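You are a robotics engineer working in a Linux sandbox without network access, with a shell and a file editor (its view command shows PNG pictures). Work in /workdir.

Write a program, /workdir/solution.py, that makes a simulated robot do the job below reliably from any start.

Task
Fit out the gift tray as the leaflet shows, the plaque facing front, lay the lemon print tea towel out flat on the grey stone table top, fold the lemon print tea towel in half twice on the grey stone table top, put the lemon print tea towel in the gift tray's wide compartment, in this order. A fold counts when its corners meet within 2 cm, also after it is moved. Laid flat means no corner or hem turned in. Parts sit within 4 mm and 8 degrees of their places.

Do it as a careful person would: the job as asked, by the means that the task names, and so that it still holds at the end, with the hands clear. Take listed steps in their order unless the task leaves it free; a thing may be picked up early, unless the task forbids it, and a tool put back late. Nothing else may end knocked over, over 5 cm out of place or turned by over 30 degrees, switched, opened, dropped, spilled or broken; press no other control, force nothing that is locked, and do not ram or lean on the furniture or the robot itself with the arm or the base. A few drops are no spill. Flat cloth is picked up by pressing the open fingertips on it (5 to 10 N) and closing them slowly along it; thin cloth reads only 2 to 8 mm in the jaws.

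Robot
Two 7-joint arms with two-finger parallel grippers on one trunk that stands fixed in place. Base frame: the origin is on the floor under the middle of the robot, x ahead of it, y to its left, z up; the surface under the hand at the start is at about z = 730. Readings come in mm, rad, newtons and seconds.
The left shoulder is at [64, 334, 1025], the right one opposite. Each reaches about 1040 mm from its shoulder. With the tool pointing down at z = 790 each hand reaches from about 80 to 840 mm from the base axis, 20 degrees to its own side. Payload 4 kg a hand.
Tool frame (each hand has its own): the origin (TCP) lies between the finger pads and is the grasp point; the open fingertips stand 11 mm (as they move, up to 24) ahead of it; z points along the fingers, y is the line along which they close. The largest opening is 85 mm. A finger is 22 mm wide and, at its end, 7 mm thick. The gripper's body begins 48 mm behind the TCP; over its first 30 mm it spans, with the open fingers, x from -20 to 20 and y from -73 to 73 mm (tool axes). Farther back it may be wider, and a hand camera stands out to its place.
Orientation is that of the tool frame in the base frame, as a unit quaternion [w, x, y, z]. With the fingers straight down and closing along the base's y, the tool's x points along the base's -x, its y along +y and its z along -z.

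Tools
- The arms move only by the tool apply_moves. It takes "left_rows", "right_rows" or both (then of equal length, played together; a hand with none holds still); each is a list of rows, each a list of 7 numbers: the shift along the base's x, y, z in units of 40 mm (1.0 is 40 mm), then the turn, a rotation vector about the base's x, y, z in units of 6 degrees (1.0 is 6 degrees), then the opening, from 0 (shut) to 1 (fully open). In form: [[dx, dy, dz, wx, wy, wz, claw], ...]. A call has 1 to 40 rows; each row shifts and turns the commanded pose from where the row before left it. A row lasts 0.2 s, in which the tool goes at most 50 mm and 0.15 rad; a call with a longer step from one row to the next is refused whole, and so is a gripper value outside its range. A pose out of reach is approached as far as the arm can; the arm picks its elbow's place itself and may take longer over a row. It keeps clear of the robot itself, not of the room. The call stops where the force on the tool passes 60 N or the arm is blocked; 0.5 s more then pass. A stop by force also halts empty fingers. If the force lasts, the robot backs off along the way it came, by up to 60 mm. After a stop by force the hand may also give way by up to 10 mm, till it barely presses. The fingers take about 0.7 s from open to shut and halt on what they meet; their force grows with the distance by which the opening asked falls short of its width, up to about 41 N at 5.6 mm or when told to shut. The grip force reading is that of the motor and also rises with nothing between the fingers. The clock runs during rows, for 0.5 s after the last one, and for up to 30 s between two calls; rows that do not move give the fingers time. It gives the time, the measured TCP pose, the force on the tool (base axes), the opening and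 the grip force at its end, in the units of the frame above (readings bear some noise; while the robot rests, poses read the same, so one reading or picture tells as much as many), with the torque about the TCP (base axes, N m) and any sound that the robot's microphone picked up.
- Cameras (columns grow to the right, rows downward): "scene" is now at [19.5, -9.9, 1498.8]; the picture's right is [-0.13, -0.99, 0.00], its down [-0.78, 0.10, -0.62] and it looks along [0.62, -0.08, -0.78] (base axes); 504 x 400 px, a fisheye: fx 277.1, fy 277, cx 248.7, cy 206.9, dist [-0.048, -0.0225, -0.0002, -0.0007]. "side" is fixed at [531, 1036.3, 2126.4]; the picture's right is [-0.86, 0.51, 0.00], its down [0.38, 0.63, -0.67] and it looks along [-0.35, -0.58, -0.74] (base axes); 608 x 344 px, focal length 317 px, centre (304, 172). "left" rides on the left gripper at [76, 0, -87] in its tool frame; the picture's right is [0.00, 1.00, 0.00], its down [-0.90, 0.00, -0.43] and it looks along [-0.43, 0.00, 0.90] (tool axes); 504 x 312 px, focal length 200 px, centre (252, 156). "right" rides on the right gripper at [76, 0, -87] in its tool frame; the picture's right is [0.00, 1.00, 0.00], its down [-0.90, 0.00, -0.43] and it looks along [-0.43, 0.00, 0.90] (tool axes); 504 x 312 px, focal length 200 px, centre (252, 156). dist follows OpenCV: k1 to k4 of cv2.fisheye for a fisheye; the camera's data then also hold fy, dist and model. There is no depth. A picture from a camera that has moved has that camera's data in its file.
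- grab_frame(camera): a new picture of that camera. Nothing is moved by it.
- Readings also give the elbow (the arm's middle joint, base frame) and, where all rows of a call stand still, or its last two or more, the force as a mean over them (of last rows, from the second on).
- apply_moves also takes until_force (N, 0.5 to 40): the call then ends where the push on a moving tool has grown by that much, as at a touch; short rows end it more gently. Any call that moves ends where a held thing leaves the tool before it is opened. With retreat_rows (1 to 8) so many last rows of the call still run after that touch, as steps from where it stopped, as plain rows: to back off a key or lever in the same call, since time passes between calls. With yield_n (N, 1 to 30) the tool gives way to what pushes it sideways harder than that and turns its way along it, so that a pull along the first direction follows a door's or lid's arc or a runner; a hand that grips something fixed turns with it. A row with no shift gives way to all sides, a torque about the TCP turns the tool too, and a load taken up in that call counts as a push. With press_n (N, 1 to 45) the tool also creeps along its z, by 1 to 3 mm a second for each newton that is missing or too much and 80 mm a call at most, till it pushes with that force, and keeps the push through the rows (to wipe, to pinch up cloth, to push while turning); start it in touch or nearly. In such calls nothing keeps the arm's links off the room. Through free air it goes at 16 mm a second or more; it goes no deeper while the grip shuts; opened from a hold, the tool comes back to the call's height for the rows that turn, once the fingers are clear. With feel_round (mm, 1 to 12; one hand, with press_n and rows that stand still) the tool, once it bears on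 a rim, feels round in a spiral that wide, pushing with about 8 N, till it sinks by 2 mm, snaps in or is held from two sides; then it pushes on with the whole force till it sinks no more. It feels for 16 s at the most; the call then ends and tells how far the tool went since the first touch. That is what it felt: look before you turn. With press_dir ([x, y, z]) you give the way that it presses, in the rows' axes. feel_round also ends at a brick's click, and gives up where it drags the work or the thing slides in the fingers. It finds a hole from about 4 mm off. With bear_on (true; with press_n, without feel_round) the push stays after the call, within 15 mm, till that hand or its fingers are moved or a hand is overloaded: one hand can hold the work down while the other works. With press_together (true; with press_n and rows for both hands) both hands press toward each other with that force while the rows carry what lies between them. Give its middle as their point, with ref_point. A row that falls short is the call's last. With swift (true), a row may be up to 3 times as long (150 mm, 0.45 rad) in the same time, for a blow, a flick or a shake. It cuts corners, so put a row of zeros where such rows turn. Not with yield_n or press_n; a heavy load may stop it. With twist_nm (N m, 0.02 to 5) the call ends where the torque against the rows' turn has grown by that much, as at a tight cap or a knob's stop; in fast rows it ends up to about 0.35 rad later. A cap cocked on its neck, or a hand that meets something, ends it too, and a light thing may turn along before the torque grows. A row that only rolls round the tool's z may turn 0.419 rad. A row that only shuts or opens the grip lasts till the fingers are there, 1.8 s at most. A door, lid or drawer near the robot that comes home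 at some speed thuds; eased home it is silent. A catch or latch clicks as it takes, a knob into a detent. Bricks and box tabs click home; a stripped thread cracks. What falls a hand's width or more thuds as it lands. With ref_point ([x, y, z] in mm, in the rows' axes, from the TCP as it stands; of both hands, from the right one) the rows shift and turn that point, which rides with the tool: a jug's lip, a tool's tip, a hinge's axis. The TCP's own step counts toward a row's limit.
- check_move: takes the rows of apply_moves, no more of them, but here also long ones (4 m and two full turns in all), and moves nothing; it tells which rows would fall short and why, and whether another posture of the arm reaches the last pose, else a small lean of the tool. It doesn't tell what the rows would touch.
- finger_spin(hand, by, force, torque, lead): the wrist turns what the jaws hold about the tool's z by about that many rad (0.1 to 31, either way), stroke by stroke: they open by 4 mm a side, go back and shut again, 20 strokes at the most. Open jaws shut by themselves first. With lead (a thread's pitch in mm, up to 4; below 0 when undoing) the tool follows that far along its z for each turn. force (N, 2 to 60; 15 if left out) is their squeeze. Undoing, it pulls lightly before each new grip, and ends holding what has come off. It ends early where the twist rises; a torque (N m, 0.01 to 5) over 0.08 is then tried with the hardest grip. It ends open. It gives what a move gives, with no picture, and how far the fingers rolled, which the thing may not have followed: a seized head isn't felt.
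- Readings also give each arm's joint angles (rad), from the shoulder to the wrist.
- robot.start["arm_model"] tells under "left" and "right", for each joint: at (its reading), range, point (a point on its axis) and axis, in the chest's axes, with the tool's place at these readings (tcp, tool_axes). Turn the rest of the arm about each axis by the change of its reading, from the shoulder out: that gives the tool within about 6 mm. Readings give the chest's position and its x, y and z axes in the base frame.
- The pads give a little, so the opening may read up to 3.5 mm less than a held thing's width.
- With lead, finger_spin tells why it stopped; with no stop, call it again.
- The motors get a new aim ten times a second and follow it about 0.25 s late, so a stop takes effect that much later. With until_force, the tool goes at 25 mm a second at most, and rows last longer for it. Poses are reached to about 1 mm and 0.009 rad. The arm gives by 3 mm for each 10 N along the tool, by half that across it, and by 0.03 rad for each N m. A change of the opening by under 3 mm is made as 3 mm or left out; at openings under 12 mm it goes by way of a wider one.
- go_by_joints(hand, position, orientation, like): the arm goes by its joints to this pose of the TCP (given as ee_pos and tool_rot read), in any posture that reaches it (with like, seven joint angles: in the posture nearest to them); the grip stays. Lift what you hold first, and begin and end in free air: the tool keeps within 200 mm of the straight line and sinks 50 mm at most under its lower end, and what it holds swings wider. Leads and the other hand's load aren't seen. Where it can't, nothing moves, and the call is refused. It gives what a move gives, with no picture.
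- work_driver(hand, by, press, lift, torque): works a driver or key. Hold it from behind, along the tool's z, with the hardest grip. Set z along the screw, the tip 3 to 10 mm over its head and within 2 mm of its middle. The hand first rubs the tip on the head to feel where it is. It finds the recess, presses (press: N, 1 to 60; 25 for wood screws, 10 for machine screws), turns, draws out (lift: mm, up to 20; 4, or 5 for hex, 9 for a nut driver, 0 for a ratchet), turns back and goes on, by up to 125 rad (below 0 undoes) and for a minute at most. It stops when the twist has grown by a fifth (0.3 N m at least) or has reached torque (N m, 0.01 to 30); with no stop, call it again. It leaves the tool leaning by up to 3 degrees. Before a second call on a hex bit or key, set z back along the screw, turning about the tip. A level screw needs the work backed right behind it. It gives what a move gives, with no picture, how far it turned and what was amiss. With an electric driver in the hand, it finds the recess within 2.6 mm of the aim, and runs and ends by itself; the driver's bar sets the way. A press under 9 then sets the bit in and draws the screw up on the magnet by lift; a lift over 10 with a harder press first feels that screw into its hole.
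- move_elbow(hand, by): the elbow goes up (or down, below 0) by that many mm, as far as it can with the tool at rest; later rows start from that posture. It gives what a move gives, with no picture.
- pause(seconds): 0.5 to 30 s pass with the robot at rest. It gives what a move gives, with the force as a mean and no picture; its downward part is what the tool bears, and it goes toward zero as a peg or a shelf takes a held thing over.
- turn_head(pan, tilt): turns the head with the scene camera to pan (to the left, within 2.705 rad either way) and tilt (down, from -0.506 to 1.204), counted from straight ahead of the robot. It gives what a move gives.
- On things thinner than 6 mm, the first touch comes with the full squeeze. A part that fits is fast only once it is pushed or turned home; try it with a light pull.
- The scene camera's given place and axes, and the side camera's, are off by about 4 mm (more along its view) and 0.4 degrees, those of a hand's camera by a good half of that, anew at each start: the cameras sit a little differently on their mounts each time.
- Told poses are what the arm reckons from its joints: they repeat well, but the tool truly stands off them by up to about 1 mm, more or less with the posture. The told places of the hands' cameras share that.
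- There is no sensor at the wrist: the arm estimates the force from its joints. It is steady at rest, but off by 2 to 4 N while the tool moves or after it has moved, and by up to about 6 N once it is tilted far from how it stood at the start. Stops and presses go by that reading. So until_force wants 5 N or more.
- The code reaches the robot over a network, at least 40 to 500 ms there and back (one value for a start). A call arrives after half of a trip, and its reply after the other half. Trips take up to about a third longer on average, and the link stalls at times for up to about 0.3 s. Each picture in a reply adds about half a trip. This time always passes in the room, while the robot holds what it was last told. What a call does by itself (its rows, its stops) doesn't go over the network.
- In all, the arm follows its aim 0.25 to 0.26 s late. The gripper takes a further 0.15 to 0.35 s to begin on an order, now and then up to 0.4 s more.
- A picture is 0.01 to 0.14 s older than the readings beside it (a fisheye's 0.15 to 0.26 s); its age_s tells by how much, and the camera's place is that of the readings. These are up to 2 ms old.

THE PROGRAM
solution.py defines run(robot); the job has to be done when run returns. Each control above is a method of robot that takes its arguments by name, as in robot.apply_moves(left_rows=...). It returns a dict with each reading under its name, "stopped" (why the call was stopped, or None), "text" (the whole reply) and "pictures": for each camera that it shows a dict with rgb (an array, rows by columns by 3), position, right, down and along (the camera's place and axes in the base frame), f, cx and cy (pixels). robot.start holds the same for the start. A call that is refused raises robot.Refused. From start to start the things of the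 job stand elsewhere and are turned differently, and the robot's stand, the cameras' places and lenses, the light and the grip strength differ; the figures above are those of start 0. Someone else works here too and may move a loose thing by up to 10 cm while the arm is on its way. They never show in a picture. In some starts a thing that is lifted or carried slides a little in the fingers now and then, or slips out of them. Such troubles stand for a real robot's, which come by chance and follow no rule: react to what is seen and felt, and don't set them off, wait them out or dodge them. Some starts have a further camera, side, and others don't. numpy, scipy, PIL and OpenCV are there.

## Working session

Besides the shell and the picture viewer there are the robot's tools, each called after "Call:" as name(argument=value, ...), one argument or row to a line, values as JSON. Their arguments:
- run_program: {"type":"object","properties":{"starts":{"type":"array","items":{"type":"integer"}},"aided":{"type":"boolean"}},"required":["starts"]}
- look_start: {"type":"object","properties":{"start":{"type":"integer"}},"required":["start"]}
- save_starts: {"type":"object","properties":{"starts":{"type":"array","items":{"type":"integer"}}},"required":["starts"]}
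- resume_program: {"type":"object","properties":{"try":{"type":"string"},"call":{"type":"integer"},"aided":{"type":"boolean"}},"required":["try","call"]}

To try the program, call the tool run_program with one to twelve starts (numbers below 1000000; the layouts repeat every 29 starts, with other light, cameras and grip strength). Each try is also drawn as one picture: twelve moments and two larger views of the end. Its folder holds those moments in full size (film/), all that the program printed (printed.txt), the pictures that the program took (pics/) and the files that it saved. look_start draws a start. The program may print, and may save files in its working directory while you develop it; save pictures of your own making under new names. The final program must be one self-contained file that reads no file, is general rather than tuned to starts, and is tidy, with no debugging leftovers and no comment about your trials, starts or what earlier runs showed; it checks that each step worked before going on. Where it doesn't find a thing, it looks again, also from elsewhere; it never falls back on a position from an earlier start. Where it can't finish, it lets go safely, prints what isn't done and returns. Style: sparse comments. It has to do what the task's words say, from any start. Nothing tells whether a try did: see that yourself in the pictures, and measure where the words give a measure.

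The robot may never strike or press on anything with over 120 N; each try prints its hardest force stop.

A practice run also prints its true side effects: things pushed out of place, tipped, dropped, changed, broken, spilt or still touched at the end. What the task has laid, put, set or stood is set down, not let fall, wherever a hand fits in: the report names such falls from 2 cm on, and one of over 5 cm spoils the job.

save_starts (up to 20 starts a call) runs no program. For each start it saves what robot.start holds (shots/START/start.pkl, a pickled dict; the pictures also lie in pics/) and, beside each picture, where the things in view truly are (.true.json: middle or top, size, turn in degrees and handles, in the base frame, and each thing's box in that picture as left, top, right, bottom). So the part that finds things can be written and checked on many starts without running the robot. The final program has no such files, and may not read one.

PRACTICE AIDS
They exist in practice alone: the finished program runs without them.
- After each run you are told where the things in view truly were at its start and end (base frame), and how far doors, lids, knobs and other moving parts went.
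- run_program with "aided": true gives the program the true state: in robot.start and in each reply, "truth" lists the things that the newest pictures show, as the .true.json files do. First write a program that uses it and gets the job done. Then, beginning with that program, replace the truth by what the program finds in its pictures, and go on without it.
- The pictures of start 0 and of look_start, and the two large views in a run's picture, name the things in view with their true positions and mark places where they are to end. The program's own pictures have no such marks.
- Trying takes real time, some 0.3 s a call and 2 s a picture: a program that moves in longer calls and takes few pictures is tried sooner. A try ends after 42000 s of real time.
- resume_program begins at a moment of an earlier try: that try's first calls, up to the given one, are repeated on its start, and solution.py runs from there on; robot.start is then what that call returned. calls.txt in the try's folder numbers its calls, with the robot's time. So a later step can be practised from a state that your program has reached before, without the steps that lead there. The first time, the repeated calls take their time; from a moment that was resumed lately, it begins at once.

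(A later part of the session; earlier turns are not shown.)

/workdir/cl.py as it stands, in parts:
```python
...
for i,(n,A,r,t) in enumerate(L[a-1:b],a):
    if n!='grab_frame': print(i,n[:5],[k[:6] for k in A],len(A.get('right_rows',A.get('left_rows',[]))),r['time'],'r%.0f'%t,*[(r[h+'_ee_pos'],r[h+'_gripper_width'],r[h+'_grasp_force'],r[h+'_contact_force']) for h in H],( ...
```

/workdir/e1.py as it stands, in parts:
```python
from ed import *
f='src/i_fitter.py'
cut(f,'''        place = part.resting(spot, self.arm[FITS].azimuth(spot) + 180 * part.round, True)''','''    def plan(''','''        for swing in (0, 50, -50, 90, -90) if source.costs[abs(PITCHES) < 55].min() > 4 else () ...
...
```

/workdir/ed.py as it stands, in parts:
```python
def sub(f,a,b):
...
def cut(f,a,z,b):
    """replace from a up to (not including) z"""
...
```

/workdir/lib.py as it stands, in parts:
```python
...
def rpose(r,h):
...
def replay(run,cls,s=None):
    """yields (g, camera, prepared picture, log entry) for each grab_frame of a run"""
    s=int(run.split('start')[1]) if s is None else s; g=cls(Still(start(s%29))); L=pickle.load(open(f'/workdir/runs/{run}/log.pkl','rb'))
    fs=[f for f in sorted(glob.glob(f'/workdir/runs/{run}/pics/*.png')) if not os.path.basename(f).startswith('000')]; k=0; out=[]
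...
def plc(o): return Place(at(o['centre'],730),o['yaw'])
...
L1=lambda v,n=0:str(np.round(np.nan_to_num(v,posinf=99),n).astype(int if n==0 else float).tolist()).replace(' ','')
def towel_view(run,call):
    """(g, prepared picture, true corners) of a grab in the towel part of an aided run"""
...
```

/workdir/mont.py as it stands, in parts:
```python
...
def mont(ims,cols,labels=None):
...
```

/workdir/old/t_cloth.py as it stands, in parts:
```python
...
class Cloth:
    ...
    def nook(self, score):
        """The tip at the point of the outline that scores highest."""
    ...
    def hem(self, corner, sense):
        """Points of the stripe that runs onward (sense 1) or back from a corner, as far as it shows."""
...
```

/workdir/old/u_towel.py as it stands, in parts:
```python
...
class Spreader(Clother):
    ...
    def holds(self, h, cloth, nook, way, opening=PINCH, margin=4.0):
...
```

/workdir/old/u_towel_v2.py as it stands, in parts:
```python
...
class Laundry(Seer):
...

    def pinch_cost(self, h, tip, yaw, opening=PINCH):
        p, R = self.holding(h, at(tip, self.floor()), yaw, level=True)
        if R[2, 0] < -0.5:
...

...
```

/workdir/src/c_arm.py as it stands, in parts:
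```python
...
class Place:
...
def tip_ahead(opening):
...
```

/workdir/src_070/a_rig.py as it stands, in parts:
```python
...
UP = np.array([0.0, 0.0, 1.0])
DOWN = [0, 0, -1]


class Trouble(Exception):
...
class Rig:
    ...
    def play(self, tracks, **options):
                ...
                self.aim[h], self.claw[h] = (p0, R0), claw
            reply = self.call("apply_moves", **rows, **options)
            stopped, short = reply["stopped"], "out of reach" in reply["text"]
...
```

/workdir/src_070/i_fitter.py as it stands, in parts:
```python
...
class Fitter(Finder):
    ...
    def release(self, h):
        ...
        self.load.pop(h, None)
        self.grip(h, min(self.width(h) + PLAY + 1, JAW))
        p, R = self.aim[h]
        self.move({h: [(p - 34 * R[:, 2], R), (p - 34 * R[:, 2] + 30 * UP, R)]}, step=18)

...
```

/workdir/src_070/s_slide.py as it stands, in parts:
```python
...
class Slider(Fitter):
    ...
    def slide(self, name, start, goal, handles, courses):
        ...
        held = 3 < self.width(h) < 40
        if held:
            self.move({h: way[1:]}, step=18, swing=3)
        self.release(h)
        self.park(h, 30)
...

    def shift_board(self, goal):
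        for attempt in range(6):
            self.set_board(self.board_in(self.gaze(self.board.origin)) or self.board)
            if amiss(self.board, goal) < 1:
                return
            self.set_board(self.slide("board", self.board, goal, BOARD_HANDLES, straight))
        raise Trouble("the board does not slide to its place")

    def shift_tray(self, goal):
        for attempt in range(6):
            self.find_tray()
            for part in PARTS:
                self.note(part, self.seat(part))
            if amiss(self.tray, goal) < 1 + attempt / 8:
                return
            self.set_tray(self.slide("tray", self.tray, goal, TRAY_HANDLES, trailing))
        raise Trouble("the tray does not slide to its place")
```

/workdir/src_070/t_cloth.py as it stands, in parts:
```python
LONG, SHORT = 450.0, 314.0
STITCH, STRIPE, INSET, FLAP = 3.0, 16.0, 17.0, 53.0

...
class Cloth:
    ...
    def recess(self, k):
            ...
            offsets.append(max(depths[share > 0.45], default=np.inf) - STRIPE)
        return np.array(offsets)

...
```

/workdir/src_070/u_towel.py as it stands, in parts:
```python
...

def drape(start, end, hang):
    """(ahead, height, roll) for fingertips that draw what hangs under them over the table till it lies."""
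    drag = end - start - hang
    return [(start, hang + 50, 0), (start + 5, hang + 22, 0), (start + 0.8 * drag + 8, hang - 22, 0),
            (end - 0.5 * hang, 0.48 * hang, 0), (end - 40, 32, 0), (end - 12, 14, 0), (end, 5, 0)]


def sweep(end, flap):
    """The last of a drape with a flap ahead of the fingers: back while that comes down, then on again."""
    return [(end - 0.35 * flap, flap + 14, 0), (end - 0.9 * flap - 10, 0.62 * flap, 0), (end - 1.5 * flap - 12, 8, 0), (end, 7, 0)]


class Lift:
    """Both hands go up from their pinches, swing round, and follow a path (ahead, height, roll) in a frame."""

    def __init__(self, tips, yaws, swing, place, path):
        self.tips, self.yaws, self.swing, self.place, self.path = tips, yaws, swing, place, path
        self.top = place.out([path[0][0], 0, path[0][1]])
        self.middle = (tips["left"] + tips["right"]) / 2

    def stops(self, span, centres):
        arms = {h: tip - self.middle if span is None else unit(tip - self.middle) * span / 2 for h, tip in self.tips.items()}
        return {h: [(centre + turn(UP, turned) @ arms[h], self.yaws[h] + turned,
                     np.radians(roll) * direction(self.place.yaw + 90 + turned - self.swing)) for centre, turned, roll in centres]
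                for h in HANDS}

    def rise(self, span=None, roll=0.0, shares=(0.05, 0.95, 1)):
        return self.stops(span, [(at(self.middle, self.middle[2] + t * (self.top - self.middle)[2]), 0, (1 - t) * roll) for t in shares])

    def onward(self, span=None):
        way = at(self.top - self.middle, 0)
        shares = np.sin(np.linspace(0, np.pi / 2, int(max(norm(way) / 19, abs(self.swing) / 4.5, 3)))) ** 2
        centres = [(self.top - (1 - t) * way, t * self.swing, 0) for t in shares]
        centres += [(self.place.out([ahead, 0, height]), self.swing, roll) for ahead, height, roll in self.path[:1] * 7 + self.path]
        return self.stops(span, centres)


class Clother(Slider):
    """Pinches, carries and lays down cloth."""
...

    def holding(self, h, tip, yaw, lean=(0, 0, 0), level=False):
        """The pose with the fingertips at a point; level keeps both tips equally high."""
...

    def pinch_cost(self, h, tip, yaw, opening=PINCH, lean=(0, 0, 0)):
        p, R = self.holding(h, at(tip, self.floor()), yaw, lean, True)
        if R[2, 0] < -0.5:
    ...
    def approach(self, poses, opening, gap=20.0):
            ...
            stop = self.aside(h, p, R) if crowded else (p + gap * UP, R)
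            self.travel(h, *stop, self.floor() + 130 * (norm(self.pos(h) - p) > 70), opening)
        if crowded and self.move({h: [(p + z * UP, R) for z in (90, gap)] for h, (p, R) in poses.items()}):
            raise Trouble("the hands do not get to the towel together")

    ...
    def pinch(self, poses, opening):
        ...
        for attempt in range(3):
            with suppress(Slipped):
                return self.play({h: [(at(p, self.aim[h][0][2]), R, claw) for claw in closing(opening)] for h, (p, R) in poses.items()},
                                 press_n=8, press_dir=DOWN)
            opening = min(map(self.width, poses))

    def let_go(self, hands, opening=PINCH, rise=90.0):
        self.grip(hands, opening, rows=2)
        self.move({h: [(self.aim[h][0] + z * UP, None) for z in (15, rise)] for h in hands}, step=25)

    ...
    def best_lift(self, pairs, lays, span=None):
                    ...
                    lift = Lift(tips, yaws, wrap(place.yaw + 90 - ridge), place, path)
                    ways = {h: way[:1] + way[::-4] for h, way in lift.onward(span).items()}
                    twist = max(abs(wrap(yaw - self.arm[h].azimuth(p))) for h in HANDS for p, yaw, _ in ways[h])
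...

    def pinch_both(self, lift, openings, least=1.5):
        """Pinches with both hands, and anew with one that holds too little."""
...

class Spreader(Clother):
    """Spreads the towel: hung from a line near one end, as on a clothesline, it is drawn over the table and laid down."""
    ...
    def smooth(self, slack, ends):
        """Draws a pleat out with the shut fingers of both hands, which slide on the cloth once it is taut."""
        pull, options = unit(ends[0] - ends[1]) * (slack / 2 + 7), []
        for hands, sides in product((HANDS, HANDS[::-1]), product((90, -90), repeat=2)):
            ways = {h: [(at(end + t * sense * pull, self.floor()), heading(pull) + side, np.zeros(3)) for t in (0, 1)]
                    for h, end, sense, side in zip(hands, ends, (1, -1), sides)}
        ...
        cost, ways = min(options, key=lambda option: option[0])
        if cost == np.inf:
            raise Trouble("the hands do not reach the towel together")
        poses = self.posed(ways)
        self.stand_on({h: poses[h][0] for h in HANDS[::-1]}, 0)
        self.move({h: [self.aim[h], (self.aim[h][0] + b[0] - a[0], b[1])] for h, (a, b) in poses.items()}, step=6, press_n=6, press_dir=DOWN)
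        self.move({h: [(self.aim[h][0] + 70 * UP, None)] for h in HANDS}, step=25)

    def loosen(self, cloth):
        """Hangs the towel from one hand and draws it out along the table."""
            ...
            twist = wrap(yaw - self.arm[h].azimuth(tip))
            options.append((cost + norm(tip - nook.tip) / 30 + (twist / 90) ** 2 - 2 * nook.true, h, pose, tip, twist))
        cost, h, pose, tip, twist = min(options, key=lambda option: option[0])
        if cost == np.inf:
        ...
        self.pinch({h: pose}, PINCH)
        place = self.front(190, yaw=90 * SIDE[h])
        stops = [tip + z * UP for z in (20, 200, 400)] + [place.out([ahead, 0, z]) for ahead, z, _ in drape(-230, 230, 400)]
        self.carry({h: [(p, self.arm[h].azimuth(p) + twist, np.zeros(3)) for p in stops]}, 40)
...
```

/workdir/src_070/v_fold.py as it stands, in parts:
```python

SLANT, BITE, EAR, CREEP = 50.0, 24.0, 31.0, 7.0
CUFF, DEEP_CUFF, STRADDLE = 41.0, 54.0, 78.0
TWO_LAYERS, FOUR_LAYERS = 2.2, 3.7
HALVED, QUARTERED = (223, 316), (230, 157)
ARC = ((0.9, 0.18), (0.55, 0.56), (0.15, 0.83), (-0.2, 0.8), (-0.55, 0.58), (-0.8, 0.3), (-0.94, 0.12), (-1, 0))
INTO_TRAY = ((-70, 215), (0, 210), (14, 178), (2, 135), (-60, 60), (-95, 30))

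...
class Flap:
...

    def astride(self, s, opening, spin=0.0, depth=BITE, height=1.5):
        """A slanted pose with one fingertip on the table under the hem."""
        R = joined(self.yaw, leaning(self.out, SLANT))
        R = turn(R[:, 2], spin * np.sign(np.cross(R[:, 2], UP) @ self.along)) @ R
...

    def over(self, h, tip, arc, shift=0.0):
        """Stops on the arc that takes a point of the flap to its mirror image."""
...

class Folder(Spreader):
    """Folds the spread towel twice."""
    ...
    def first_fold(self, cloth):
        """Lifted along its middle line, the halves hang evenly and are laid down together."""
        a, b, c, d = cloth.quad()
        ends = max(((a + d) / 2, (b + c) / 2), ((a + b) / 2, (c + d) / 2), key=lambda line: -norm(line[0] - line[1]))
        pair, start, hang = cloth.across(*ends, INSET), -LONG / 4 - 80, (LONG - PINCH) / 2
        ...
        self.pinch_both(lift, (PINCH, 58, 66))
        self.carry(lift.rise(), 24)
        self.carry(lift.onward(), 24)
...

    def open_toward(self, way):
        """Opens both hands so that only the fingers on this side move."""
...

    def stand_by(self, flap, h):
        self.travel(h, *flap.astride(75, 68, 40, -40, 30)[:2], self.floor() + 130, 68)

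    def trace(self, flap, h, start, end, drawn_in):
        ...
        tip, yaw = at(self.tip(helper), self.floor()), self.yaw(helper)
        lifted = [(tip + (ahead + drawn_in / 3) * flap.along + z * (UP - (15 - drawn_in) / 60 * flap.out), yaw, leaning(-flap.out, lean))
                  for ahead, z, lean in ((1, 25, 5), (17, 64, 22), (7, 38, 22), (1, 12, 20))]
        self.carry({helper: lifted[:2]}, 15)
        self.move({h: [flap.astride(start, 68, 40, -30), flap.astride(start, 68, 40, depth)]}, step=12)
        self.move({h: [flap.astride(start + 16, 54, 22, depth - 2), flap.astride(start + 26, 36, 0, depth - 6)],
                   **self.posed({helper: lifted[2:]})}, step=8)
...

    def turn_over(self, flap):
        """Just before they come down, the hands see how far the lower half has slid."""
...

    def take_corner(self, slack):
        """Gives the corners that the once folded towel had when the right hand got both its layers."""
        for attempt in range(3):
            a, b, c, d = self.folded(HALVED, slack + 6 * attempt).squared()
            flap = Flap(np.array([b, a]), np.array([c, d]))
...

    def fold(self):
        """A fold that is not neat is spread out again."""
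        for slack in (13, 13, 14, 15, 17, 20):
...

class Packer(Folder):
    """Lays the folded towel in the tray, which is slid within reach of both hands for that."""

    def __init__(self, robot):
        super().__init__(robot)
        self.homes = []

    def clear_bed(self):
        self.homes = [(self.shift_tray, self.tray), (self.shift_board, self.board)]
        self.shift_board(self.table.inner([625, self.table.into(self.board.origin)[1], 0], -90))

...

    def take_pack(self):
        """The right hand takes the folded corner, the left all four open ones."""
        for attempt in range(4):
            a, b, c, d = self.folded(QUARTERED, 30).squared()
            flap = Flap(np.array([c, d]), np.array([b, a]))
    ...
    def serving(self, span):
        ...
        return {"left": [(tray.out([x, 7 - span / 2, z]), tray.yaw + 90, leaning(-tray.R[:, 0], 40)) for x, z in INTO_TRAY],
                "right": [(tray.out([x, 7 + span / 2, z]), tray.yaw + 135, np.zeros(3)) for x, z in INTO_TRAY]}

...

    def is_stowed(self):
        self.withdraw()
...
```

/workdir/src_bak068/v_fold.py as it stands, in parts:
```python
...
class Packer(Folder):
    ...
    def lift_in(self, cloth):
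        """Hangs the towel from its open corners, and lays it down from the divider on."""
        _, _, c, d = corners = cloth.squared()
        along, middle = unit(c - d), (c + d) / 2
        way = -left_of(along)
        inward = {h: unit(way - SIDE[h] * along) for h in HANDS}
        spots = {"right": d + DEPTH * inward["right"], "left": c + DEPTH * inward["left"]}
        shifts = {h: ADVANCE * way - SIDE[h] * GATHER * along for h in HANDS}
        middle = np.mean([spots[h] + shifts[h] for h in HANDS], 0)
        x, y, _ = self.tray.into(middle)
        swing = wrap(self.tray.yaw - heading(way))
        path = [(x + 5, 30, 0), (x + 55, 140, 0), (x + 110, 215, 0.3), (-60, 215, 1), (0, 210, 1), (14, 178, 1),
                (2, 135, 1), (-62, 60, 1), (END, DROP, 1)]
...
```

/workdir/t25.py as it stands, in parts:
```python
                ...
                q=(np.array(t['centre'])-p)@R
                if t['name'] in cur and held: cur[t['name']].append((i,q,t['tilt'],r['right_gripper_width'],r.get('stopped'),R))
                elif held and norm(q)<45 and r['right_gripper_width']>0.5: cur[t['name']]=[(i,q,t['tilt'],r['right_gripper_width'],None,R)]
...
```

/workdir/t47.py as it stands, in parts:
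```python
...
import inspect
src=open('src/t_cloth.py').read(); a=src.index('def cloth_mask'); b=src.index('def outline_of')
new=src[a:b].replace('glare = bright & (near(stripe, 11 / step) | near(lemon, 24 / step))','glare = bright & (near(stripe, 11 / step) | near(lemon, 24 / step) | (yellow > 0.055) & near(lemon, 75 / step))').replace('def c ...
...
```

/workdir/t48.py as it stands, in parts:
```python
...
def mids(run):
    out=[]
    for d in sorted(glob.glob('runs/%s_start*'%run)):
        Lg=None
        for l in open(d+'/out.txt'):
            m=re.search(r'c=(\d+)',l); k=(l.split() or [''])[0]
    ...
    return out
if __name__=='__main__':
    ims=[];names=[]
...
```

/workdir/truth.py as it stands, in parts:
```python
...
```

```bash
cd /workdir && cat > t50.py <<'E'
from lib import *
import re
def folds(run,tag):
    for d in sorted(glob.glob('runs/%s_start*'%run)):
        for l in open(d+'/out.txt'):
            if l.startswith(tag): yield d[5:],int(re.search(r'c=(\d+)',l)[1])
def cloth_at(run,call):
    Lg=pickle.load(open(f'runs/{run}/log.pkl','rb')); cs=[call]
    for i in range(call-1,call-12,-1):
        e=Lg[i-1]
        if e[0]=='apply_moves' and 'left_rows' in e[1]: break
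        if e[0]=='grab_frame' and e[1]['camera']=='right' and e[2].get('right_gripper_width',85)>80: cs.append(i)
    V=[towel_view(run,c) for c in cs[::-1]]; g=V[-1][0]
    return g,g.cloth_in([v[1] for v in V]),V[-1][2]
if __name__=='__main__':
  for r in sys.argv[2:]:
    for run,call in folds(r,sys.argv[1]):
        try: g,c,t=cloth_at(run,call)
        except Exception as e: print(run,repr(e)[:40]); continue
        q=c.squared(); sd=[round(norm(q[i]-q[(i+1)%4])) for i in range(4)]; F=Place(q[3],heading(q[2]-q[3])); t=F.into(t)
        if sys.argv[1]=='FOLD1':
            o=np.argsort(t[:,1]); pr=[k[np.argsort(t[k,2])] for k in (o[:2],o[2:])]
            print(run[-3:],sd,'R',L1(c.recess(0)),L1((t[pr[0][1]]-t[pr[0][0]])[:2]),'L',L1(c.recess(3)),L1((t[pr[1][1]]-t[pr[1][0]])[:2]))
        else: print(run[-3:],sd,L1(c.recess(3)),L1(c.recess(2)[1:]),round(max(norm(a-b) for a in t for b in t)),L1(t[np.argsort(t[:,2])]))
E
python3 t50.py FOLD1 070; python3 t50.py FOLD2 070
```

```text
145 [225, 317, 227, 317] R [-2,3] [-2,10] L [-2,-3] [-4,7]
145 [201, 305, 232, 317] R [7,1] [17,3] L [-2,-2] [-4,7]
145 [219, 316, 224, 316] R [-3,2] [4,5] L [-3,-5] [-3,3]
147 [230, 318, 227, 325] R [-1,-2] [-11,-13] L [6,-3] [-5,-13]
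147 [223, 319, 225, 326] R [-1,9] [-5,10] L [-3,-3] [-2,14]
150 [226, 316, 225, 319] R [-3,0] [-3,9] L [-2,-2] [-6,7]
150 [225, 319, 226, 317] R [-3,3] [-20,-11] L [-2,-3] [-6,10]
151 [223, 316, 228, 324] R [-3,3] [-2,8] L [-3,-3] [-7,7]
151 [229, 318, 228, 319] R [-1,-2] [5,2] L [2,-2] [3,4]
151 [227, 317, 224, 320] R [-3,3] [-5,6] L [-1,-3] [-23,25]
152 [227, 321, 229, 314] R [0,0] [5,-5] L [0,0] [-1,-3]
153 [229, 320, 228, 321] R [-3,1] [-7,1] L [-2,-2] [-7,6]
155 [231, 322, 219, 325] R [-1,-1] [6,11] L [10,-3] [-9,-13]
145 [232, 158, 234, 160] [13,-2] [13] 22 [[-1,-13,1],[8,0,4],[8,1,5],[-2,-17,13]]
145 [231, 158, 234, 161] [13,-2] [12] 22 [[-1,-14,1],[8,-1,4],[9,0,5],[-1,-18,13]]
145 [229, 159, 235, 160] [13,-2] [12] 23 [[-1,-15,1],[8,-2,3],[8,-1,5],[-1,-20,14]]
147 [232, 161, 238, 171] [12,11] [7] 36 [[8,-19,1],[16,1,1],[2,-32,6],[19,-17,7]]
147 [231, 162, 234, 158] [1,5] [7] 12 [[4,-14,1],[4,-3,3],[9,-7,4],[11,-5,5]]
147 [230, 162, 234, 157] [1,5] [7] 12 [[4,-14,1],[3,-2,3],[8,-7,4],[11,-5,5]]
147 [229, 162, 235, 159] [1,5] [7] 12 [[5,-12,1],[5,0,3],[12,-3,5],[10,-5,5]]
150 [234, 134, 229, 166] [6,-1] [-2] 10 [[3,-2,2],[0,2,4],[-3,-7,6],[-4,-7,8]]
151 [232, 159, 229, 165] [9,3] [7] 15 [[7,-3,1],[3,-7,2],[6,-13,13],[9,-2,13]]
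151 [234, 160, 224, 162] [32,3] [-2] 85 [[24,-22,1],[3,1,1],[5,-84,9],[17,-16,36]]
151 [234, 160, 220, 161] [29,4] [-2] 85 [[24,-21,1],[3,1,1],[5,-83,9],[17,-16,36]]
151 [230, 161, 224, 161] [-2,3] [-3] 84 [[24,-21,1],[2,1,1],[6,-83,9],[17,-21,40]]
151 [237, 148, 205, 160] [44,-7] [-7] 87 [[3,3,1],[-1,-84,8],[0,-74,24],[-2,-63,30]]
151 [237, 129, 191, 164] [43,-9] [45] 88 [[5,3,1],[-1,-84,8],[-1,-76,23],[-3,-64,29]]
152 [232, 159, 232, 160] [9,0] [1] 16 [[8,3,1],[0,-9,5],[8,-2,5],[2,-10,7]]
152 [232, 159, 233, 160] [9,0] [1] 16 [[8,3,1],[0,-9,5],[8,-2,5],[2,-10,7]]
152 [229, 159, 233, 161] [9,-1] [1] 16 [[8,2,1],[0,-10,5],[7,-4,5],[1,-12,7]]
152 [230, 149, 216, 161] [0,0] [-2] 125 [[-1,1,1],[3,-1,7],[26,-120,10],[18,-112,14]]
152 [232, 138, 195, 161] [-3,-1] [35] 129 [[-2,4,1],[1,3,7],[21,-122,10],[9,-114,12]]
153 [235, 163, 239, 163] [1,15] [13] 29 [[2,-5,1],[-3,0,3],[18,6,4],[25,0,6]]
153 [235, 163, 240, 164] [2,16] [14] 29 [[3,-5,1],[-2,-1,3],[19,5,4],[26,0,6]]
153 [233, 165, 241, 165] [2,15] [14] 28 [[1,-8,1],[-3,-4,3],[18,3,4],[25,-3,6]]
155 [239, 158, 223, 174] [28,0] [23] 37 [[11,2,1],[2,-9,4],[9,0,5],[-1,-32,7]]
```

```bash
cd /workdir && python3 - <<'E'
from ed import *
f='src/u_towel.py'
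sub(f,'shares=(0.05, 0.95, 1)','shares=(0.05, 0.35, 0.65, 0.95, 1)')
sub(f,'''    def rise(self, span=None, roll=0.0, shares''','''    def rise(self, span=None, shares''')
sub(f,"0, (1 - t) * roll) for t in shares])","0) for t in shares])")
cut(f,'def drape(','class Clother','''def drape(start, end, hang):
    """(ahead, height) for fingertips that draw what hangs under them over the table till it lies."""
    drag = end - start - hang
    return [(start, hang + 50), (start + 5, hang + 22), (start + 0.8 * drag + 8, hang - 22),
            (end - 0.5 * hang, 0.48 * hang), (end - 40, 32), (end - 12, 14), (end, 5)]


def sweep(end, flap):
    """The last of a drape with a flap ahead of the fingers: back while that comes down, then on again."""
    return [(end - 0.35 * flap, flap + 14), (end - 0.9 * flap - 10, 0.62 * flap), (end - 1.5 * flap - 12, 8), (end, 7)]


class Lift:
    """Both hands go up from their pinches, swing round, and follow a path (ahead, height) in a frame."""

    def __init__(self, tips, yaws, swing, place, path):
        self.tips, self.yaws, self.swing, self.place, self.path = tips, yaws, swing, place, path
        self.top = place.out([path[0][0], 0, path[0][1]])
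        self.middle = (tips["left"] + tips["right"]) / 2

    def stops(self, span, centres):
        arms = {h: tip - self.middle if span is None else unit(tip - self.middle) * span / 2 for h, tip in self.tips.items()}
        return {h: [(centre + turn(UP, turned) @ arms[h], self.yaws[h] + turned, UPRIGHT) for centre, turned in centres] for h in HANDS}

    def rise(self, span=None, shares=(0.05, 0.35, 0.65, 0.95, 1)):
        return self.stops(span, [(self.middle + t * (self.top - self.middle) * UP, 0) for t in shares])

    def onward(self, span=None):
        way = at(self.top - self.middle, 0)
        shares = np.sin(np.linspace(0, np.pi / 2, int(max(norm(way) / 19, abs(self.swing) / 4.5, 3)))) ** 2
        centres = [(self.top - (1 - t) * way, t * self.swing) for t in shares]
        centres += [(self.place.out([ahead, 0, height]), self.swing) for ahead, height in self.path[:1] * 7 + self.path]
        return self.stops(span, centres)


''')
sub('src/a_rig.py','DOWN = [0, 0, -1]\n','DOWN = [0, 0, -1]\nUPRIGHT = np.zeros(3)\n')
sub(f,'ways = {h: way[:1] + way[::-4] for h, way in lift.onward(span).items()}','ways = {h: lift.rise()[h][1:3] + way[:1] + way[::-4] for h, way in lift.onward(span).items()}')
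sub(f,'''            self.travel(h, *stop, self.floor() + 130 * (norm(self.pos(h) - p) > 70), opening)
''','''            self.travel(h, *stop, self.floor() + 130 * (norm(self.pos(h) - p) > 70), opening)
            self.raise_elbow(h, 25 if crowded else 60)
''')
cut(f,'    def pinch_both(','class Spreader','''    def pinch_both(self, lift, openings, shear=0.0):
        """Pinches with both hands, and anew with one that holds too little. Jaws set askew take a shear out of the cloth."""
        hands = HANDS[::-1]
        for opening in openings:
            skew = np.clip(np.degrees(shear / (opening + 7)), -15, 15)
            self.pinch({h: self.pinch_cost(h, lift.tips[h], lift.yaws[h] - skew)[1] for h in hands}, opening)
            hands = [h for h in hands if self.width(h) < 1.5]
            if not hands:
                return
            self.let_go(hands, opening, rise=28)
        raise Trouble("the fingers get no hold on the towel")

    def draw_out(self, h):
        """Lifts what one hand holds and draws it out along the table."""
        arm, tip, place = self.arm[h], self.tip(h), self.front(190, yaw=90 * SIDE[h])
        free = [ahead for ahead in range(-230, 231, 10) if self.room(place.out([ahead, 0, 2])) > 60 or abs(ahead) < 100]
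        out, twist = at(tip - arm.shoulder, 0), np.clip(wrap(self.yaw(h) - arm.azimuth(tip)), -120, 120)
        stops = [at(tip + t * unit(out) * max(400 - norm(out), 0), max(tip[2], self.floor() + z)) for t, z in ((0, 40), (0.3, 200), (1, 430))]
        stops += [place.out([ahead, 0, z]) for ahead, z in drape(free[0], free[-1], free[-1] - free[0] - 60)]
        self.carry({h: [(p, arm.azimuth(p) + twist, UPRIGHT) for p in stops]}, 40)
        self.let_go([h])

    def holders(self):
        self.aim = {h: self.pose(h) for h in HANDS}
        return [h for h in HANDS if 0.4 < self.width(h) < 20]

    def put_down(self):
        """Sets down whatever cloth a hand still holds."""
        self.holders()
        low = [h for h in HANDS if self.tip(h)[2] < self.floor() + 160 and self.room(at(self.tip(h), self.floor())) > 30]
        if low:
            with suppress(Slipped):
                self.move({h: [(self.pos(h) - max(self.tip(h)[2] - self.floor() - 25, 0) * UP, None)] for h in low}, step=25)
            self.let_go(low)
        if len(self.holders()) == 1:
            with suppress(Trouble):
                h, = self.holders()
                self.wait(other(h))
                self.draw_out(h)
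        tips = {h: self.tip(h) for h in self.holders()}
        if tips:
            middle = self.bed.into(np.mean(list(tips.values()), 0))
            shift, high = self.bed.R @ (np.clip(middle, -60, 60) - middle), max(middle[2], 220)
            with suppress(Trouble):
                self.carry({h: [(at(tip + t * shift, self.floor() + z), self.yaw(h), UPRIGHT) for t, z in ((0, high), (1, high), (1, 25))]
                            for h, tip in tips.items()})
            self.let_go(list(tips))


''')
cut(f,"        place = self.front(190, yaw=90 * SIDE[h])\n        stops = [tip + z",None,'''        self.draw_out(h)

    def spread(self):
        best = idle = pulls = 0
        for attempt in range(40):
            cloth, slack = self.view_bed(), 10 + attempt / 5
            if cloth.lies_flat(slack):
                return cloth
            try:
                if cloth.is_open() and pulls < 3 and cloth.gathers()[0] >= slack and self.smooth(*cloth.gathers()):
                    pulls += 1
                    continue
                share, pulls = cloth.area / (LONG * SHORT), 0
                best, idle = (share, 0) if share > min(best + 0.05, 0.75) else (best, idle + 1)
                lay = idle < 2 + (len(cloth.corners) > 2) and self.next_lay(cloth)
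                if lay:
                    self.lay_anew(*lay)
                else:
                    best = 0
                    self.loosen(cloth)
            except Lost:
                raise
            except Trouble:
                self.put_down()
        raise Lost("the towel does not come to lie flat")
''')
sub(f,"- 2 * nook.true, h, pose, tip, twist))\n        cost, h, pose, tip, twist =","- 2 * nook.true, h, pose))\n        cost, h, pose =")
sub(f,'''        if cost == np.inf:
            raise Trouble("the hands do not reach the towel together")
        poses = self.posed(ways)''','''        if cost == np.inf:
            return False
        poses = self.posed(ways)''')
sub(f,'''        self.move({h: [(self.aim[h][0] + 70 * UP, None)] for h in HANDS}, step=25)
''','''        self.move({h: [(self.aim[h][0] + 70 * UP, None)] for h in HANDS}, step=25)
        return True
''')
sub(f,'"""Draws a pleat out with the shut fingers of both hands, which slide on the cloth once it is taut."""','"""Draws a pleat out, if both hands reach it, with shut fingers that slide on the cloth once it is taut."""')
sub(f,'heading(pull) + side, np.zeros(3))','heading(pull) + side, UPRIGHT)')
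sub(f,'def holding(self, h, tip, yaw, lean=(0, 0, 0), level','def holding(self, h, tip, yaw, lean=UPRIGHT, level')
sub(f,'''opening=PINCH, lean=(0, 0, 0)):
        p, R = self.holding(h, at(tip, self.floor()), yaw, lean, True)''','''opening=PINCH):
        p, R = self.holding(h, at(tip, self.floor()), yaw, level=True)''')
sub(f,'''        self.grip(hands, opening, rows=2)
        self.move({h: [(self.aim[h][0] + z * UP, None) for z in (15, rise)] for h in hands}, step=25)''','''        with suppress(Slipped):
            self.grip(hands, opening, rows=2)
        with suppress(Slipped):
            self.move({h: [(self.aim[h][0] + z * UP, None) for z in (15, rise)] for h in hands}, step=25)''')
f='src/t_cloth.py'
sub(f,'3.0, 16.0, 17.0, 53.0','3.0, 14.0, 17.0, 53.0')
sub(f,'''        return np.array(offsets)''','''        return 1.4 * np.array(offsets)''')
f='src/v_fold.py'
cut(f,'        a, b, c, d = cloth.quad()\n        ends = max','        self.carry(lift.rise(), 24)','''        corners = cloth.squared()
        a, b, c, d = np.roll(corners, int(norm(corners[0] - corners[1]) < norm(corners[1] - corners[2])), 0)
        ends, start, hang = cloth.across((a + b) / 2, (c + d) / 2, INSET + 1), -LONG / 4 - 80, (LONG - PINCH) / 2
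        pairs = [pair + 2 * left_of(unit(pair[0] - pair[1])) for pair in (ends, ends[::-1])]
        lift = self.best_lift(pairs, [(place, drape(start, hang - LONG / 4, hang)) for place in self.folding_places(-start)])[1]
        if lift is None:
            self.loosen(cloth)
            raise Trouble("the hands do not reach the towel together")
        self.pinch_both(lift, (PINCH, 58, 66), (a + d - b - c) / 2 @ unit(ends[1] - ends[0]) - 3.5)
''')
sub(f,'def astride(self, s, opening, spin=0.0, depth=BITE, height=1.5):','def astride(self, s, opening, spin=0.0, depth=BITE, height=1.5, slant=SLANT):')
sub(f,'R = joined(self.yaw, leaning(self.out, SLANT))','R = joined(self.yaw, leaning(self.out, slant))')
sub(f,"tray.yaw + 135, np.zeros(3))","tray.yaw + 135, UPRIGHT)")
E
cat > t51.py <<'E'
from t50 import *
def gap(g,P,W):
    (a,ra),(b,rb)=(g.arm[h].balls(*P[h][:2],W[h]) for h in HANDS); return round(float((np.linalg.norm(a[:,None]-b[None],axis=-1)-ra[:,None]-rb[None]).min()))
for run,call,st in (('070_start152',295,0),('070_start152',364,1)):
    g,cl,t=cloth_at(run,call); a,b,c,d=cl.squared()
    if st: flap=Flap(np.array([c,d]),np.array([b,a])); inw=unit(flap.along-flap.out); h='left'; tip,yaw=c+26*inw,heading(-inw); s0,dr=62,15
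    else: flap=Flap(np.array([b,a]),np.array([c,d])); h='right'; tip,yaw=b-BITE*flap.out+51*flap.along,flap.yaw+90; s0,dr=72,0
    H=[g.holding(other(h),tip+(ah+dr/3)*flap.along+z*(UP-(15-dr)/60*flap.out),yaw,leaning(-flap.out,le)) for ah,z,le in ((0,0,0),(1,25,5),(1,25,12),(17,64,22))]
    for args in ((68,40,-30),(68,40,33+dr),(85,30,-12,1.5,40),(85,30,-12,1.5,45),(85,30,-12,1.5,50),(85,20,-12,1.5,45)):
        P=flap.astride(s0,*args); up=P[1][:,1]*np.sign(P[1][2,1]); ut=P[0]+up*args[0]/2+tip_ahead(args[0])*P[1][:,2]-flap.hem[0]
        print(st,args,[gap(g,{h:P,other(h):Q},{h:args[0],other(h):4}) for Q in H],round(float(g.arm[h].strain(*P[:2])),2),'upper',L1([ut@flap.along,-ut@flap.out,ut[2]]))
E
python3 t51.py
```

```text
0 (68, 40, -30) [11, 28, 32, 42] 0.0 upper [116,3,51]
0 (68, 40, 33) [-23, -7, -6, 11] 0.0 upper [116,66,51]
0 (85, 30, -12, 1.5, 40) [-11, -10, -4, 16] 0.0 upper [114,44,56]
0 (85, 30, -12, 1.5, 45) [-14, -7, 1, 20] 0.0 upper [114,40,62]
0 (85, 30, -12, 1.5, 50) [-11, -1, 8, 26] 0.0 upper [114,35,67]
0 (85, 20, -12, 1.5, 45) [-16, -13, -4, 10] 0.0 upper [101,44,65]
1 (68, 40, -30) [12, 24, 30, 46] 0.0 upper [106,3,51]
1 (68, 40, 48) [-44, -36, -21, 3] 0.02 upper [106,81,51]
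1 (85, 30, -12, 1.5, 40) [-15, -5, 4, 9] 0.0 upper [104,44,56]
1 (85, 30, -12, 1.5, 45) [-5, 2, 8, 15] 0.0 upper [104,40,62]
1 (85, 30, -12, 1.5, 50) [2, 6, 13, 19] 0.0 upper [104,35,67]
1 (85, 20, -12, 1.5, 45) [-10, -10, -3, -1] 0.0 upper [91,44,65]
```

```bash
cd /workdir && sed -i 's/((0,0,0),(1,25,5),(1,25,12),(17,64,22))/((1,12,22),(9,38,22),(17,64,22))/; s/P=flap.astride(s0,\*args)/P=flap.astride(s0+8*(args[0]>80),*args)/' t51.py && python3 t51.py
```

```text
0 (68, 40, -30) [31, 44, 42] 0.0 upper [116,3,51]
0 (68, 40, 33) [-7, 3, 11] 0.0 upper [116,66,51]
0 (85, 30, -12, 1.5, 40) [7, 13, 19] 0.0 upper [122,44,56]
0 (85, 30, -12, 1.5, 45) [10, 18, 23] 0.0 upper [122,40,62]
0 (85, 30, -12, 1.5, 50) [11, 19, 29] 0.0 upper [122,35,67]
0 (85, 20, -12, 1.5, 45) [2, 4, 13] 0.0 upper [109,44,65]
1 (68, 40, -30) [36, 42, 46] 0.0 upper [106,3,51]
1 (68, 40, 48) [-1, -3, 3] 0.02 upper [106,81,51]
1 (85, 30, -12, 1.5, 40) [18, 16, 15] 0.0 upper [112,44,56]
1 (85, 30, -12, 1.5, 45) [20, 17, 20] 0.0 upper [113,40,62]
1 (85, 30, -12, 1.5, 50) [22, 20, 24] 0.0 upper [113,35,67]
1 (85, 20, -12, 1.5, 45) [5, 0, 6] 0.0 upper [99,44,65]
```

```bash
cd /workdir && python3 - <<'E'
from ed import *
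f='src/v_fold.py'
sub(f,'HALVED, QUARTERED = (223, 316), (230, 157)','HALVED, QUARTERED = (225, 316), (232, 160)')
sub(f,'(-0.94, 0.12), (-1, 0))','(-0.94, 0.11), (-1, -0.03))')
cut(f,'    def open_toward(','    def stand_by','')
sub(f,'flap.astride(75, 68, 40, -40, 30)[:2], self.floor() + 130, 68)','flap.astride(85, JAW, 30, -55, 25)[:2], self.floor() + 130, JAW)')
cut(f,"                  for ahead, z, lean in ((1, 25, 5)","        self.move({h: [flap.astride(start + 16",'''                  for ahead, z in ((1, 13), (17, 64), (7, 38), (1, 12))]
        self.carry({helper: lifted[:1]}, 15)
        self.go(h, *flap.astride(start + 8, JAW, 30, drawn_in / 2 - 14, slant=45), step=15)
        self.carry({helper: lifted[1:2]}, 15)
        self.move({h: [flap.astride(start + 4, JAW, 32, depth - 25), flap.astride(start, 68, 40, depth)]}, step=12)
''')
sub(f,'yaw, leaning(-flap.out, lean))\n','yaw, leaning(-flap.out, 22))\n')
cut(f,'    def turn_over(','    def take_corner','''    def unroll(self, h, way, opening):
        """Opens a hand so that only the rear finger moves, and sweeps what it held flat this way."""
        p, R = self.aim[h]
        rear = (3 - opening / 2) * R[:, 1] * np.sign(R[:, 1] @ way)
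        self.play({h: [(p + t * rear, R, opening / JAW) for t in (0.01, 0.7, 1)]})
        self.move({h: [(p + rear + x * way + z * UP, R) for x, z in ((12, 4), (48, 7), (60, 50))]}, step=15)

    def turn_over(self, flap):
        """Just before they come down, the hands see where the corners of the lower half have slid to."""
        tips = {h: self.tip(h) for h in HANDS}
        self.carry({h: flap.over(h, tips[h], ARC[:-2]) for h in HANDS}, 20)
        lower = Flap([self.cloth_in([self.frame(h)]).outermost(corner, -SIDE[h] * flap.along - flap.out, 50)
                      for h, corner in zip(HANDS, flap.goal)], flap.hem)
        end = lower.length - min((flap.hem[1] - tips["right"]) @ flap.along, 30) - 1
        spots = {"left": (max(24, end - norm(tips["left"] - tips["right"]) - 4), CUFF + 1), "right": (end, BITE + 10)}
        self.carry({h: flap.over(h, tips[h], ARC[-2:], lower.hem[0] + s * lower.along - depth * lower.out) for h, (s, depth) in spots.items()}, 15)
        self.unroll("left", lower.out, 38)
        self.unroll("right", lower.out, 26)

    def folded(self, size, slack, bulge=13):
        """Checks the towel's shape and that its top layer reaches the open corners."""
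        cloth = self.view_bed(self.pack.origin, 380)
        if not cloth.is_oblong(size, bulge) or max(norm(cloth.recess(k)) for k in ((0, 3) if size == HALVED else (3,))) > slack:
            raise Trouble("the corners of the fold do not meet")
        return cloth

''')
cut(f,'    def over(self','class Folder','''    def over(self, h, tip, arc, end=None):
        """Stops on the arc that takes a point of the flap to its mirror image, or shifted so that they end above a given point."""
        a, b = self.across(tip)
        radius, leans = (tip - (a + b) / 2) @ unit(a - b), (-30, 0, SLANT) if h == "right" else (-45, 0, 0)
        centre = (a + b) / 2 if end is None else end + radius * unit(a - b)
        return [(centre + radius * x * unit(a - b) + (radius * z + 13) * UP, self.yaw, leaning(self.out, np.interp(x, (-0.8, 0.2, 0.95), leans)))
                for x, z in arc]


''')
sub(f,'SLANT, BITE, EAR, CREEP = 50.0, 24.0, 31.0, 7.0','SLANT, BITE, EAR = 50.0, 24.0, 31.0')
sub(f,'self.folded(HALVED, slack + 6 * attempt)','self.folded(HALVED, slack + 4 * attempt, 13 + 14 * attempt)')
cut(f,'\n    def fold(self):','\n\nclass Packer','')
sub(f,'''        self.homes = []

    def clear_bed(self):
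        self.homes = [(self.shift_tray, self.tray), (self.shift_board, self.board)]
''','''        self.homes, self.served = {}, False

    def clear_bed(self):
        self.homes = {"tray": self.tray, "board": self.board}
''')
sub(f,'def take_pack(self):','def take_pack(self, slack):')
sub(f,'a, b, c, d = self.folded(QUARTERED, 30).squared()','a, b, c, d = self.folded(QUARTERED, slack, 30).squared()')
cut(f,'    def is_stowed(self):',None,'''    def view_tray(self):
        self.withdraw()
        self.wait("left")
        pic = self.look("right", self.tray.out(WIDE), 360, self.tray.yaw + np.array([90, 75, 105]))
        sheet = Sheet(self.tray, (-330, -260), (200, 260), 1.5)
        cloth = Cloth(sheet, *sheet.draw([unburnt(pic)], 12), True)
        return cloth, abs(self.tray.into(sheet.points) - WIDE)[..., :2]

    def stow(self, slack):
        self.swivel(self.folded(QUARTERED, slack))
        self.served = True
        self.find_tray()
        if self.way_cost(self.serving(175)) > 0.75:
            self.shift_tray(Place([470, -420, self.floor()], -90))
        self.lift_in(self.take_pack(slack + 2))
        cloth, off = self.view_tray()
        corner = np.linalg.norm(cloth.quad() - self.tray.out([-141, -128, 0]), axis=1).argmin()
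        if (off[cloth.mask] < (103, 136)).all(1).mean() < 0.9 or norm(cloth.recess(corner)) > slack + 3:
            raise Trouble("the towel does not lie neatly in the wide compartment")

    def take_out(self):
        """Clears the wide compartment and the table for a new start."""
        for attempt in range(3):
            with suppress(Trouble):
                cloth, off = self.view_tray()
                depth = cloth.depth * (off < (60, 70)).all(-1)
                if depth.max() < 15:
                    break
                spot = cloth.sheet.points.reshape(-1, 3)[depth.argmax()] + (TRAY_FLOOR + 5) * UP
                self.pinch({"right": self.holding("right", spot, self.tray.yaw + 90, level=True)}, PINCH)
                self.draw_out("right")
        self.shift_tray(self.homes["tray"])
        self.served = False

    def pack_towel(self):
        """Whatever does not come out neat is spread out and folded again."""
        for slack in (16, 16, 16, 17, 17, 18, 19, 20, 20, 20):
            try:
                self.put_down()
                if self.served:
                    self.take_out()
                self.first_fold(self.spread())
                self.second_fold(slack)
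                return self.stow(slack)
            except Lost:
                raise
            except Trouble as trouble:
                last = trouble
        raise last

    def tidy(self):
        self.shift_tray(self.homes["tray"])
        self.shift_board(self.homes["board"])
        for h in HANDS:
            self.park(h, 30)
''')
sub(f,'INTO_TRAY = (','WIDE = np.array([-46.0, 0.0, 0.0])\nINTO_TRAY = (')
f='src/s_slide.py'
cut(f,'    def shift_board(',None,'''    def shift_board(self, goal):
        for attempt in range(8):
            self.set_board(self.board_in(self.gaze(self.board.origin)) or self.board)
            if amiss(self.board, goal) < 1 + attempt / 12:
                return
            self.set_board(self.slide("board", self.board, goal, BOARD_HANDLES, straight))
        raise Trouble("the board does not slide to its place")

    def shift_tray(self, goal):
        for attempt in range(12):
            self.find_tray()
            for part in PARTS:
                self.note(part, self.seat(part))
            if amiss(self.tray, goal) < 1 + min(attempt, 5) / 8:
                return
            self.set_tray(self.slide("tray", self.tray, goal, TRAY_HANDLES, trailing))
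        raise Trouble("the tray does not slide to its place")
''')
sub(f,'''        if held:
            self.move({h: way[1:]}, step=18, swing=3)
''','''        with suppress(Slipped):
            if held:
                self.move({h: way[1:]}, step=18, swing=3)
''')
f='src/i_fitter.py'
sub(f,'''        self.grip(h, min(self.width(h) + PLAY + 1, JAW))
        p, R = self.aim[h]
        self.move({h: [(p - 34 * R[:, 2], R), (p - 34 * R[:, 2] + 30 * UP, R)]}, step=18)''','''        with suppress(Slipped):
            self.grip(h, min(self.width(h) + PLAY + 1, JAW))
        p, R = self.aim[h]
        with suppress(Slipped):
            self.move({h: [(p - 34 * R[:, 2], R), (p - 34 * R[:, 2] + 30 * UP, R)]}, step=18)''')
E
grep -n "slid \|Slipped\|FAILED" runs/070_start145/out.txt runs/070_start147/out.txt | grep -v held | cut -c1-150; python3 - <<'E'
from lib import *
Lg=pickle.load(open('runs/070_start147/log.pkl','rb'))
for e in Lg[-4:]: print(e[0],{k:(len(v),v[-1]) if 'rows' in k else v for k,v in e[1].items()},e[2].get('stopped'),e[2].get('left_gripper_width'),e[2].get('right_gripper_width'))
Lg=pickle.load(open('runs/070_start145/log.pkl','rb')); tr=None
for i,e in enumerate(Lg):
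    for o in e[2].get('truth') or []:
        if o['name']=='wooden gift tray': tr=plc(o)
    if i>len(Lg)-110 and e[0]=='apply_moves':
        for h in HANDS:
            r=e[1].get(h+'_rows')
            if r and r[0][-1]==0 and len(r)>3:
                p,R=rpose(e[2],h); q,S=rpose(Lg[i-1][2],h); print(i,h,len(r),'tray',L1(tr.origin[:2]),round(tr.yaw),'at',L1(tr.into(q)),'moved',L1((p-q)@tr.R),'turn',round(np.degrees(rotvec(R@S.T)[2])),'of',round(sum(x[5] for x in r)*6),e[2][h+'_gripper_width'],L1(e[2][h+'_contact_force']),e[2]['stopped'])
E
```

```text
runs/070_start145/out.txt:29:   slid board seen [-2.9, 0.9, -0.1] 437 -21 F 3 
runs/070_start145/out.txt:159:   slid tray seen [2.0, -2.5, 2.1] 358 95 F 6 
runs/070_start145/out.txt:169:   slid tray seen [0.8, 0.4, 0.2] 358 -96 F 2 
runs/070_start145/out.txt:170:   slid tray seen [0.7, 0.3, -0.0] 210 -97 F 3 
runs/070_start145/out.txt:171:   slid tray seen [0.3, 0.1, 0.0] 168 -98 F 4 
runs/070_start145/out.txt:172:   slid tray seen [0.5, 0.4, 0.2] 158 -99 F 3 
runs/070_start145/out.txt:173:   slid tray seen [1.2, 0.6, 0.3] 154 -100 F 3 
runs/070_start145/out.txt:174:   slid tray seen [0.8, 0.5, 0.6] 152 -102 F 4 
runs/070_start147/out.txt:33:   slid board seen [5.2, 0.2, -0.0] 438 -6 F 3 
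runs/070_start147/out.txt:70:   put_down Slipped: a thing slips out of the fingers
runs/070_start147/out.txt:158:   slid tray seen [0.9, 0.3, 0.9] 358 44 F 4 
runs/070_start147/out.txt:168:   slid tray seen [0.5, 0.2, 0.6] 355 -44 F 6 
runs/070_start147/out.txt:173:    raise Slipped("a thing slips out of the fingers")
runs/070_start147/out.txt:174:<run_path>.Slipped: a thing slips out of the fingers
apply_moves {'right_rows': (24, [0.0, 0.0, -0.8125, 0.0, 0.0, 0.0, 0.65882])} None 85.3 56.1
apply_moves {'right_rows': (1, [0.0, 0.0, -0.8, 0.0, 0.0, 0.0, 0.65882]), 'until_force': 10} None 85.3 56.1
apply_moves {'right_rows': (1, [0.0, 0.0, 0.0, 0.0, 0.0, 0.0, 0.0])} None 85.3 26.5
apply_moves {'right_rows': (24, [-0.44176, 0.02564, 0.0, 0.0, 0.0, 0.04616, 0.0])} stopped in row 24 (right hand): the held thing left the tool; the commanded pose is now the measured one 85.3 0.0
749 right 40 tray [483,-527] -90 at [260,129,38] moved [-406,-149,0] turn 95 of 95 6.8 [-1,-6,1] None
750 right 8 tray [485,-422] -90 at [-42,-22,37] moved [-104,2,0] turn 0 of 0 6.8 [-1,-5,2] NoneTraceback (most recent call last):
  File "<stdin>", line 12, in <module>
  File "/workdir/lib.py", line 19, in rpose
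    w,x,y,z=r[h+'_tool_rot']; return np.array(r[h+'_ee_pos']),Rotation.from_quat([x,y,z,w]).as_matrix()
            ~^^^^^^^^^^^^^^^
KeyError: 'right_tool_rot'
```

```bash
cd /workdir && ls runs/070_start147 | grep -v cloth_ ; ls runs/070_start147/film; tail -5 runs/070_start147/printed.txt; cat src/g_scene.py | sed -n 1,219p | grep -n "def \|^[A-Z]" ; sed -n '/def find_tray/,/def find_board/p' src/g_scene.py; sed -n '/def set_tray/,/^$/p' src/g_scene.py; python3 sb.py 070 1 2 147:785-900:right 153:425-480:right >/dev/null; grep -n "TRAY\|HOME" runs/070_start147/out.txt runs/070_start153/out.txt
```

```text
calls.txt
film
film.png
log.pkl
mid.png
out.txt
pics
printed.txt
solution.py
00_0s.png
01_39s.png
02_107s.png
03_180s.png
04_289s.png
05_430s.png
06_672s.png
07_834s.png
08_1027s.png
09_1272s.png
10_1659s.png
11_1834s.png
3:LEVEL = 730.0
4:TABLE_DEEP, TABLE_HALF = 800.0, 600.0
5:TABLE_EDGES = np.vstack([edge([0, -560, 0], [0, 560, 0], [-1, 0, 0], 29), edge([30, TABLE_HALF, 0], [700, TABLE_HALF, 0], [0, 1, 0], 16)])
6:LEAFLET_EDGES = np.vstack([edge([-195, -96, 3], [195, -96, 3], [0, -135, -262], 10),
8:BOARD_HALF, BOARD_TOP = np.array([85.0, 140.0]), 8.0
9:BOARD_EDGES = rectangle(6 * UP, BOARD_HALF, (22, 14))
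10:TRAY_FLOOR, INSERT_TOP, TRAY_TOP = 6.0, 18.0, 36.0
11:RINGS = {"blue": (100, -98), "yellow": (100, -40), "green": (100, 18), "orange": (100, 76)}
12:RING_RADIUS = 23.2
13:SLOT, GROOVES = (100, 116), (54, 0)
14:TRAY_EDGES = np.vstack([np.r_[at(ring, INSERT_TOP) + RING_RADIUS * direction(a), -direction(a)]
16:TRAY_RIM = rectangle(TRAY_TOP * UP, (150, 138), (24, 24))
17:HUES = {"blue": (238, 42, 0.18), "green": (115, 42, 0.18), "yellow": (53, 13, 0.4), "orange": (29, 12, 0.66),
21:def likeness(colour, name, saturation=None):
32:def stone(colour):
37:def remounted(pic, mount):
47:    def __init__(self, robot):
53:    def frame(self, camera):
57:    def gaze(self, target):
62:    def table_in(self, pics):
70:    def set_table(self, place):
77:    def leaflet_in(self, pics):
85:    def tray_in(self, pic):
101:    def tray_near(self, pic, place):
104:    def tray_by_rim(self, pic):
111:    def board_in(self, pic):
125:    def set_tray(self, place):
132:    def follow_tray(self, pic):
139:    def set_board(self, place):
145:    def overview(self, v, u=220, yaw=0, h="right"):
149:    def find_tray(self):
166:    def find_board(self):
175:    def survey(self):
200:    def calibrate(self, overview):
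213:        def misses(x):
    def find_tray(self):
        first = -380 if self.tray is None else max(self.table.into(self.tray.origin)[1], -380)
        for v, u in ((first, 190), (-300, 300), (0, 220), (380, 220)):
            pic = self.overview(v, u)
            place, _, rings = self.tray_in(pic)
            rim = snapped([(pic, likeness(pic["colour"], "wood"))], place, TRAY_RIM, (8,))[2]
            if rings.mean() > 0.3 and rings.mean() + rim.mean() > 0.8:
                self.set_tray(place)
                return pic
            if self.tray:
                place, _, rim = self.tray_by_rim(pic)
                if rim.mean() > 0.38:
                    self.set_tray(place)
                    self.follow_tray(pic)
                    return pic
        raise Trouble("the tray is not to be seen")

    def find_board(self):
    def set_tray(self, place):
        self.tray = place
        blocks = [((-150, -138), (150, 138), TRAY_FLOOR), ((58, -138), (150, 138), INSERT_TOP),
                  ((-150, -138), (-142, 138), TRAY_TOP), ((142, -138), (150, 138), TRAY_TOP),
                  ((-150, -138), (150, -130), TRAY_TOP), ((-150, 130), (150, 138), TRAY_TOP)]
        self.solids["tray"] = [box(place, (*low, -50), (*high, top)) for low, high, top in blocks]

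runs/070_start147/out.txt:167:TRAY True [2, 6, 8, 24, 24, 24] [[-134.0, -95.0, 8.0], [-114.0, -108.0, 7.0], [-130.0, -90.0, 11.0], [-131.0, -90.0, 9.0]] 51.0 moved [0.0, 0.0, 0.0] c=784
runs/070_start153/out.txt:19:TRAY FAILED the plaque is not to be seen
runs/070_start153/out.txt:74:TRAY True [7, 11, 11, 12, 13, 15] [[-122.0, -88.0, 12.0], [-134.0, -85.0, 11.0], [-132.0, -96.0, 8.0], [-125.0, -97.0, 7.0]] 39.0 moved [0.0, 0.0, 0.0] c=419
runs/070_start153/out.txt:77:HOME r=2781 [7, 11, 11, 12, 13, 15] [[-122.0, -88.0, 12.0], [-134.0, -85.0, 11.0], [-132.0, -96.0, 8.0], [-125.0, -97.0, 7.0]]
```

```bash
cd /workdir && python3 - <<'E'
from lib import *
ims=[]
for s,ks in ((147,(-6,-4,-3,-1)),(153,(-6,-4,-3,-1))):
    fs=[f for f in sorted(glob.glob(f'runs/070_start{s}/pics/*.png')) if 'scene' not in f]
    ims+=[cv2.imread(fs[k])[:,60:444] for k in ks]
cv2.imwrite('v/b.png',mont(ims,4,['']*8))
E
```

```text
(no output)
```

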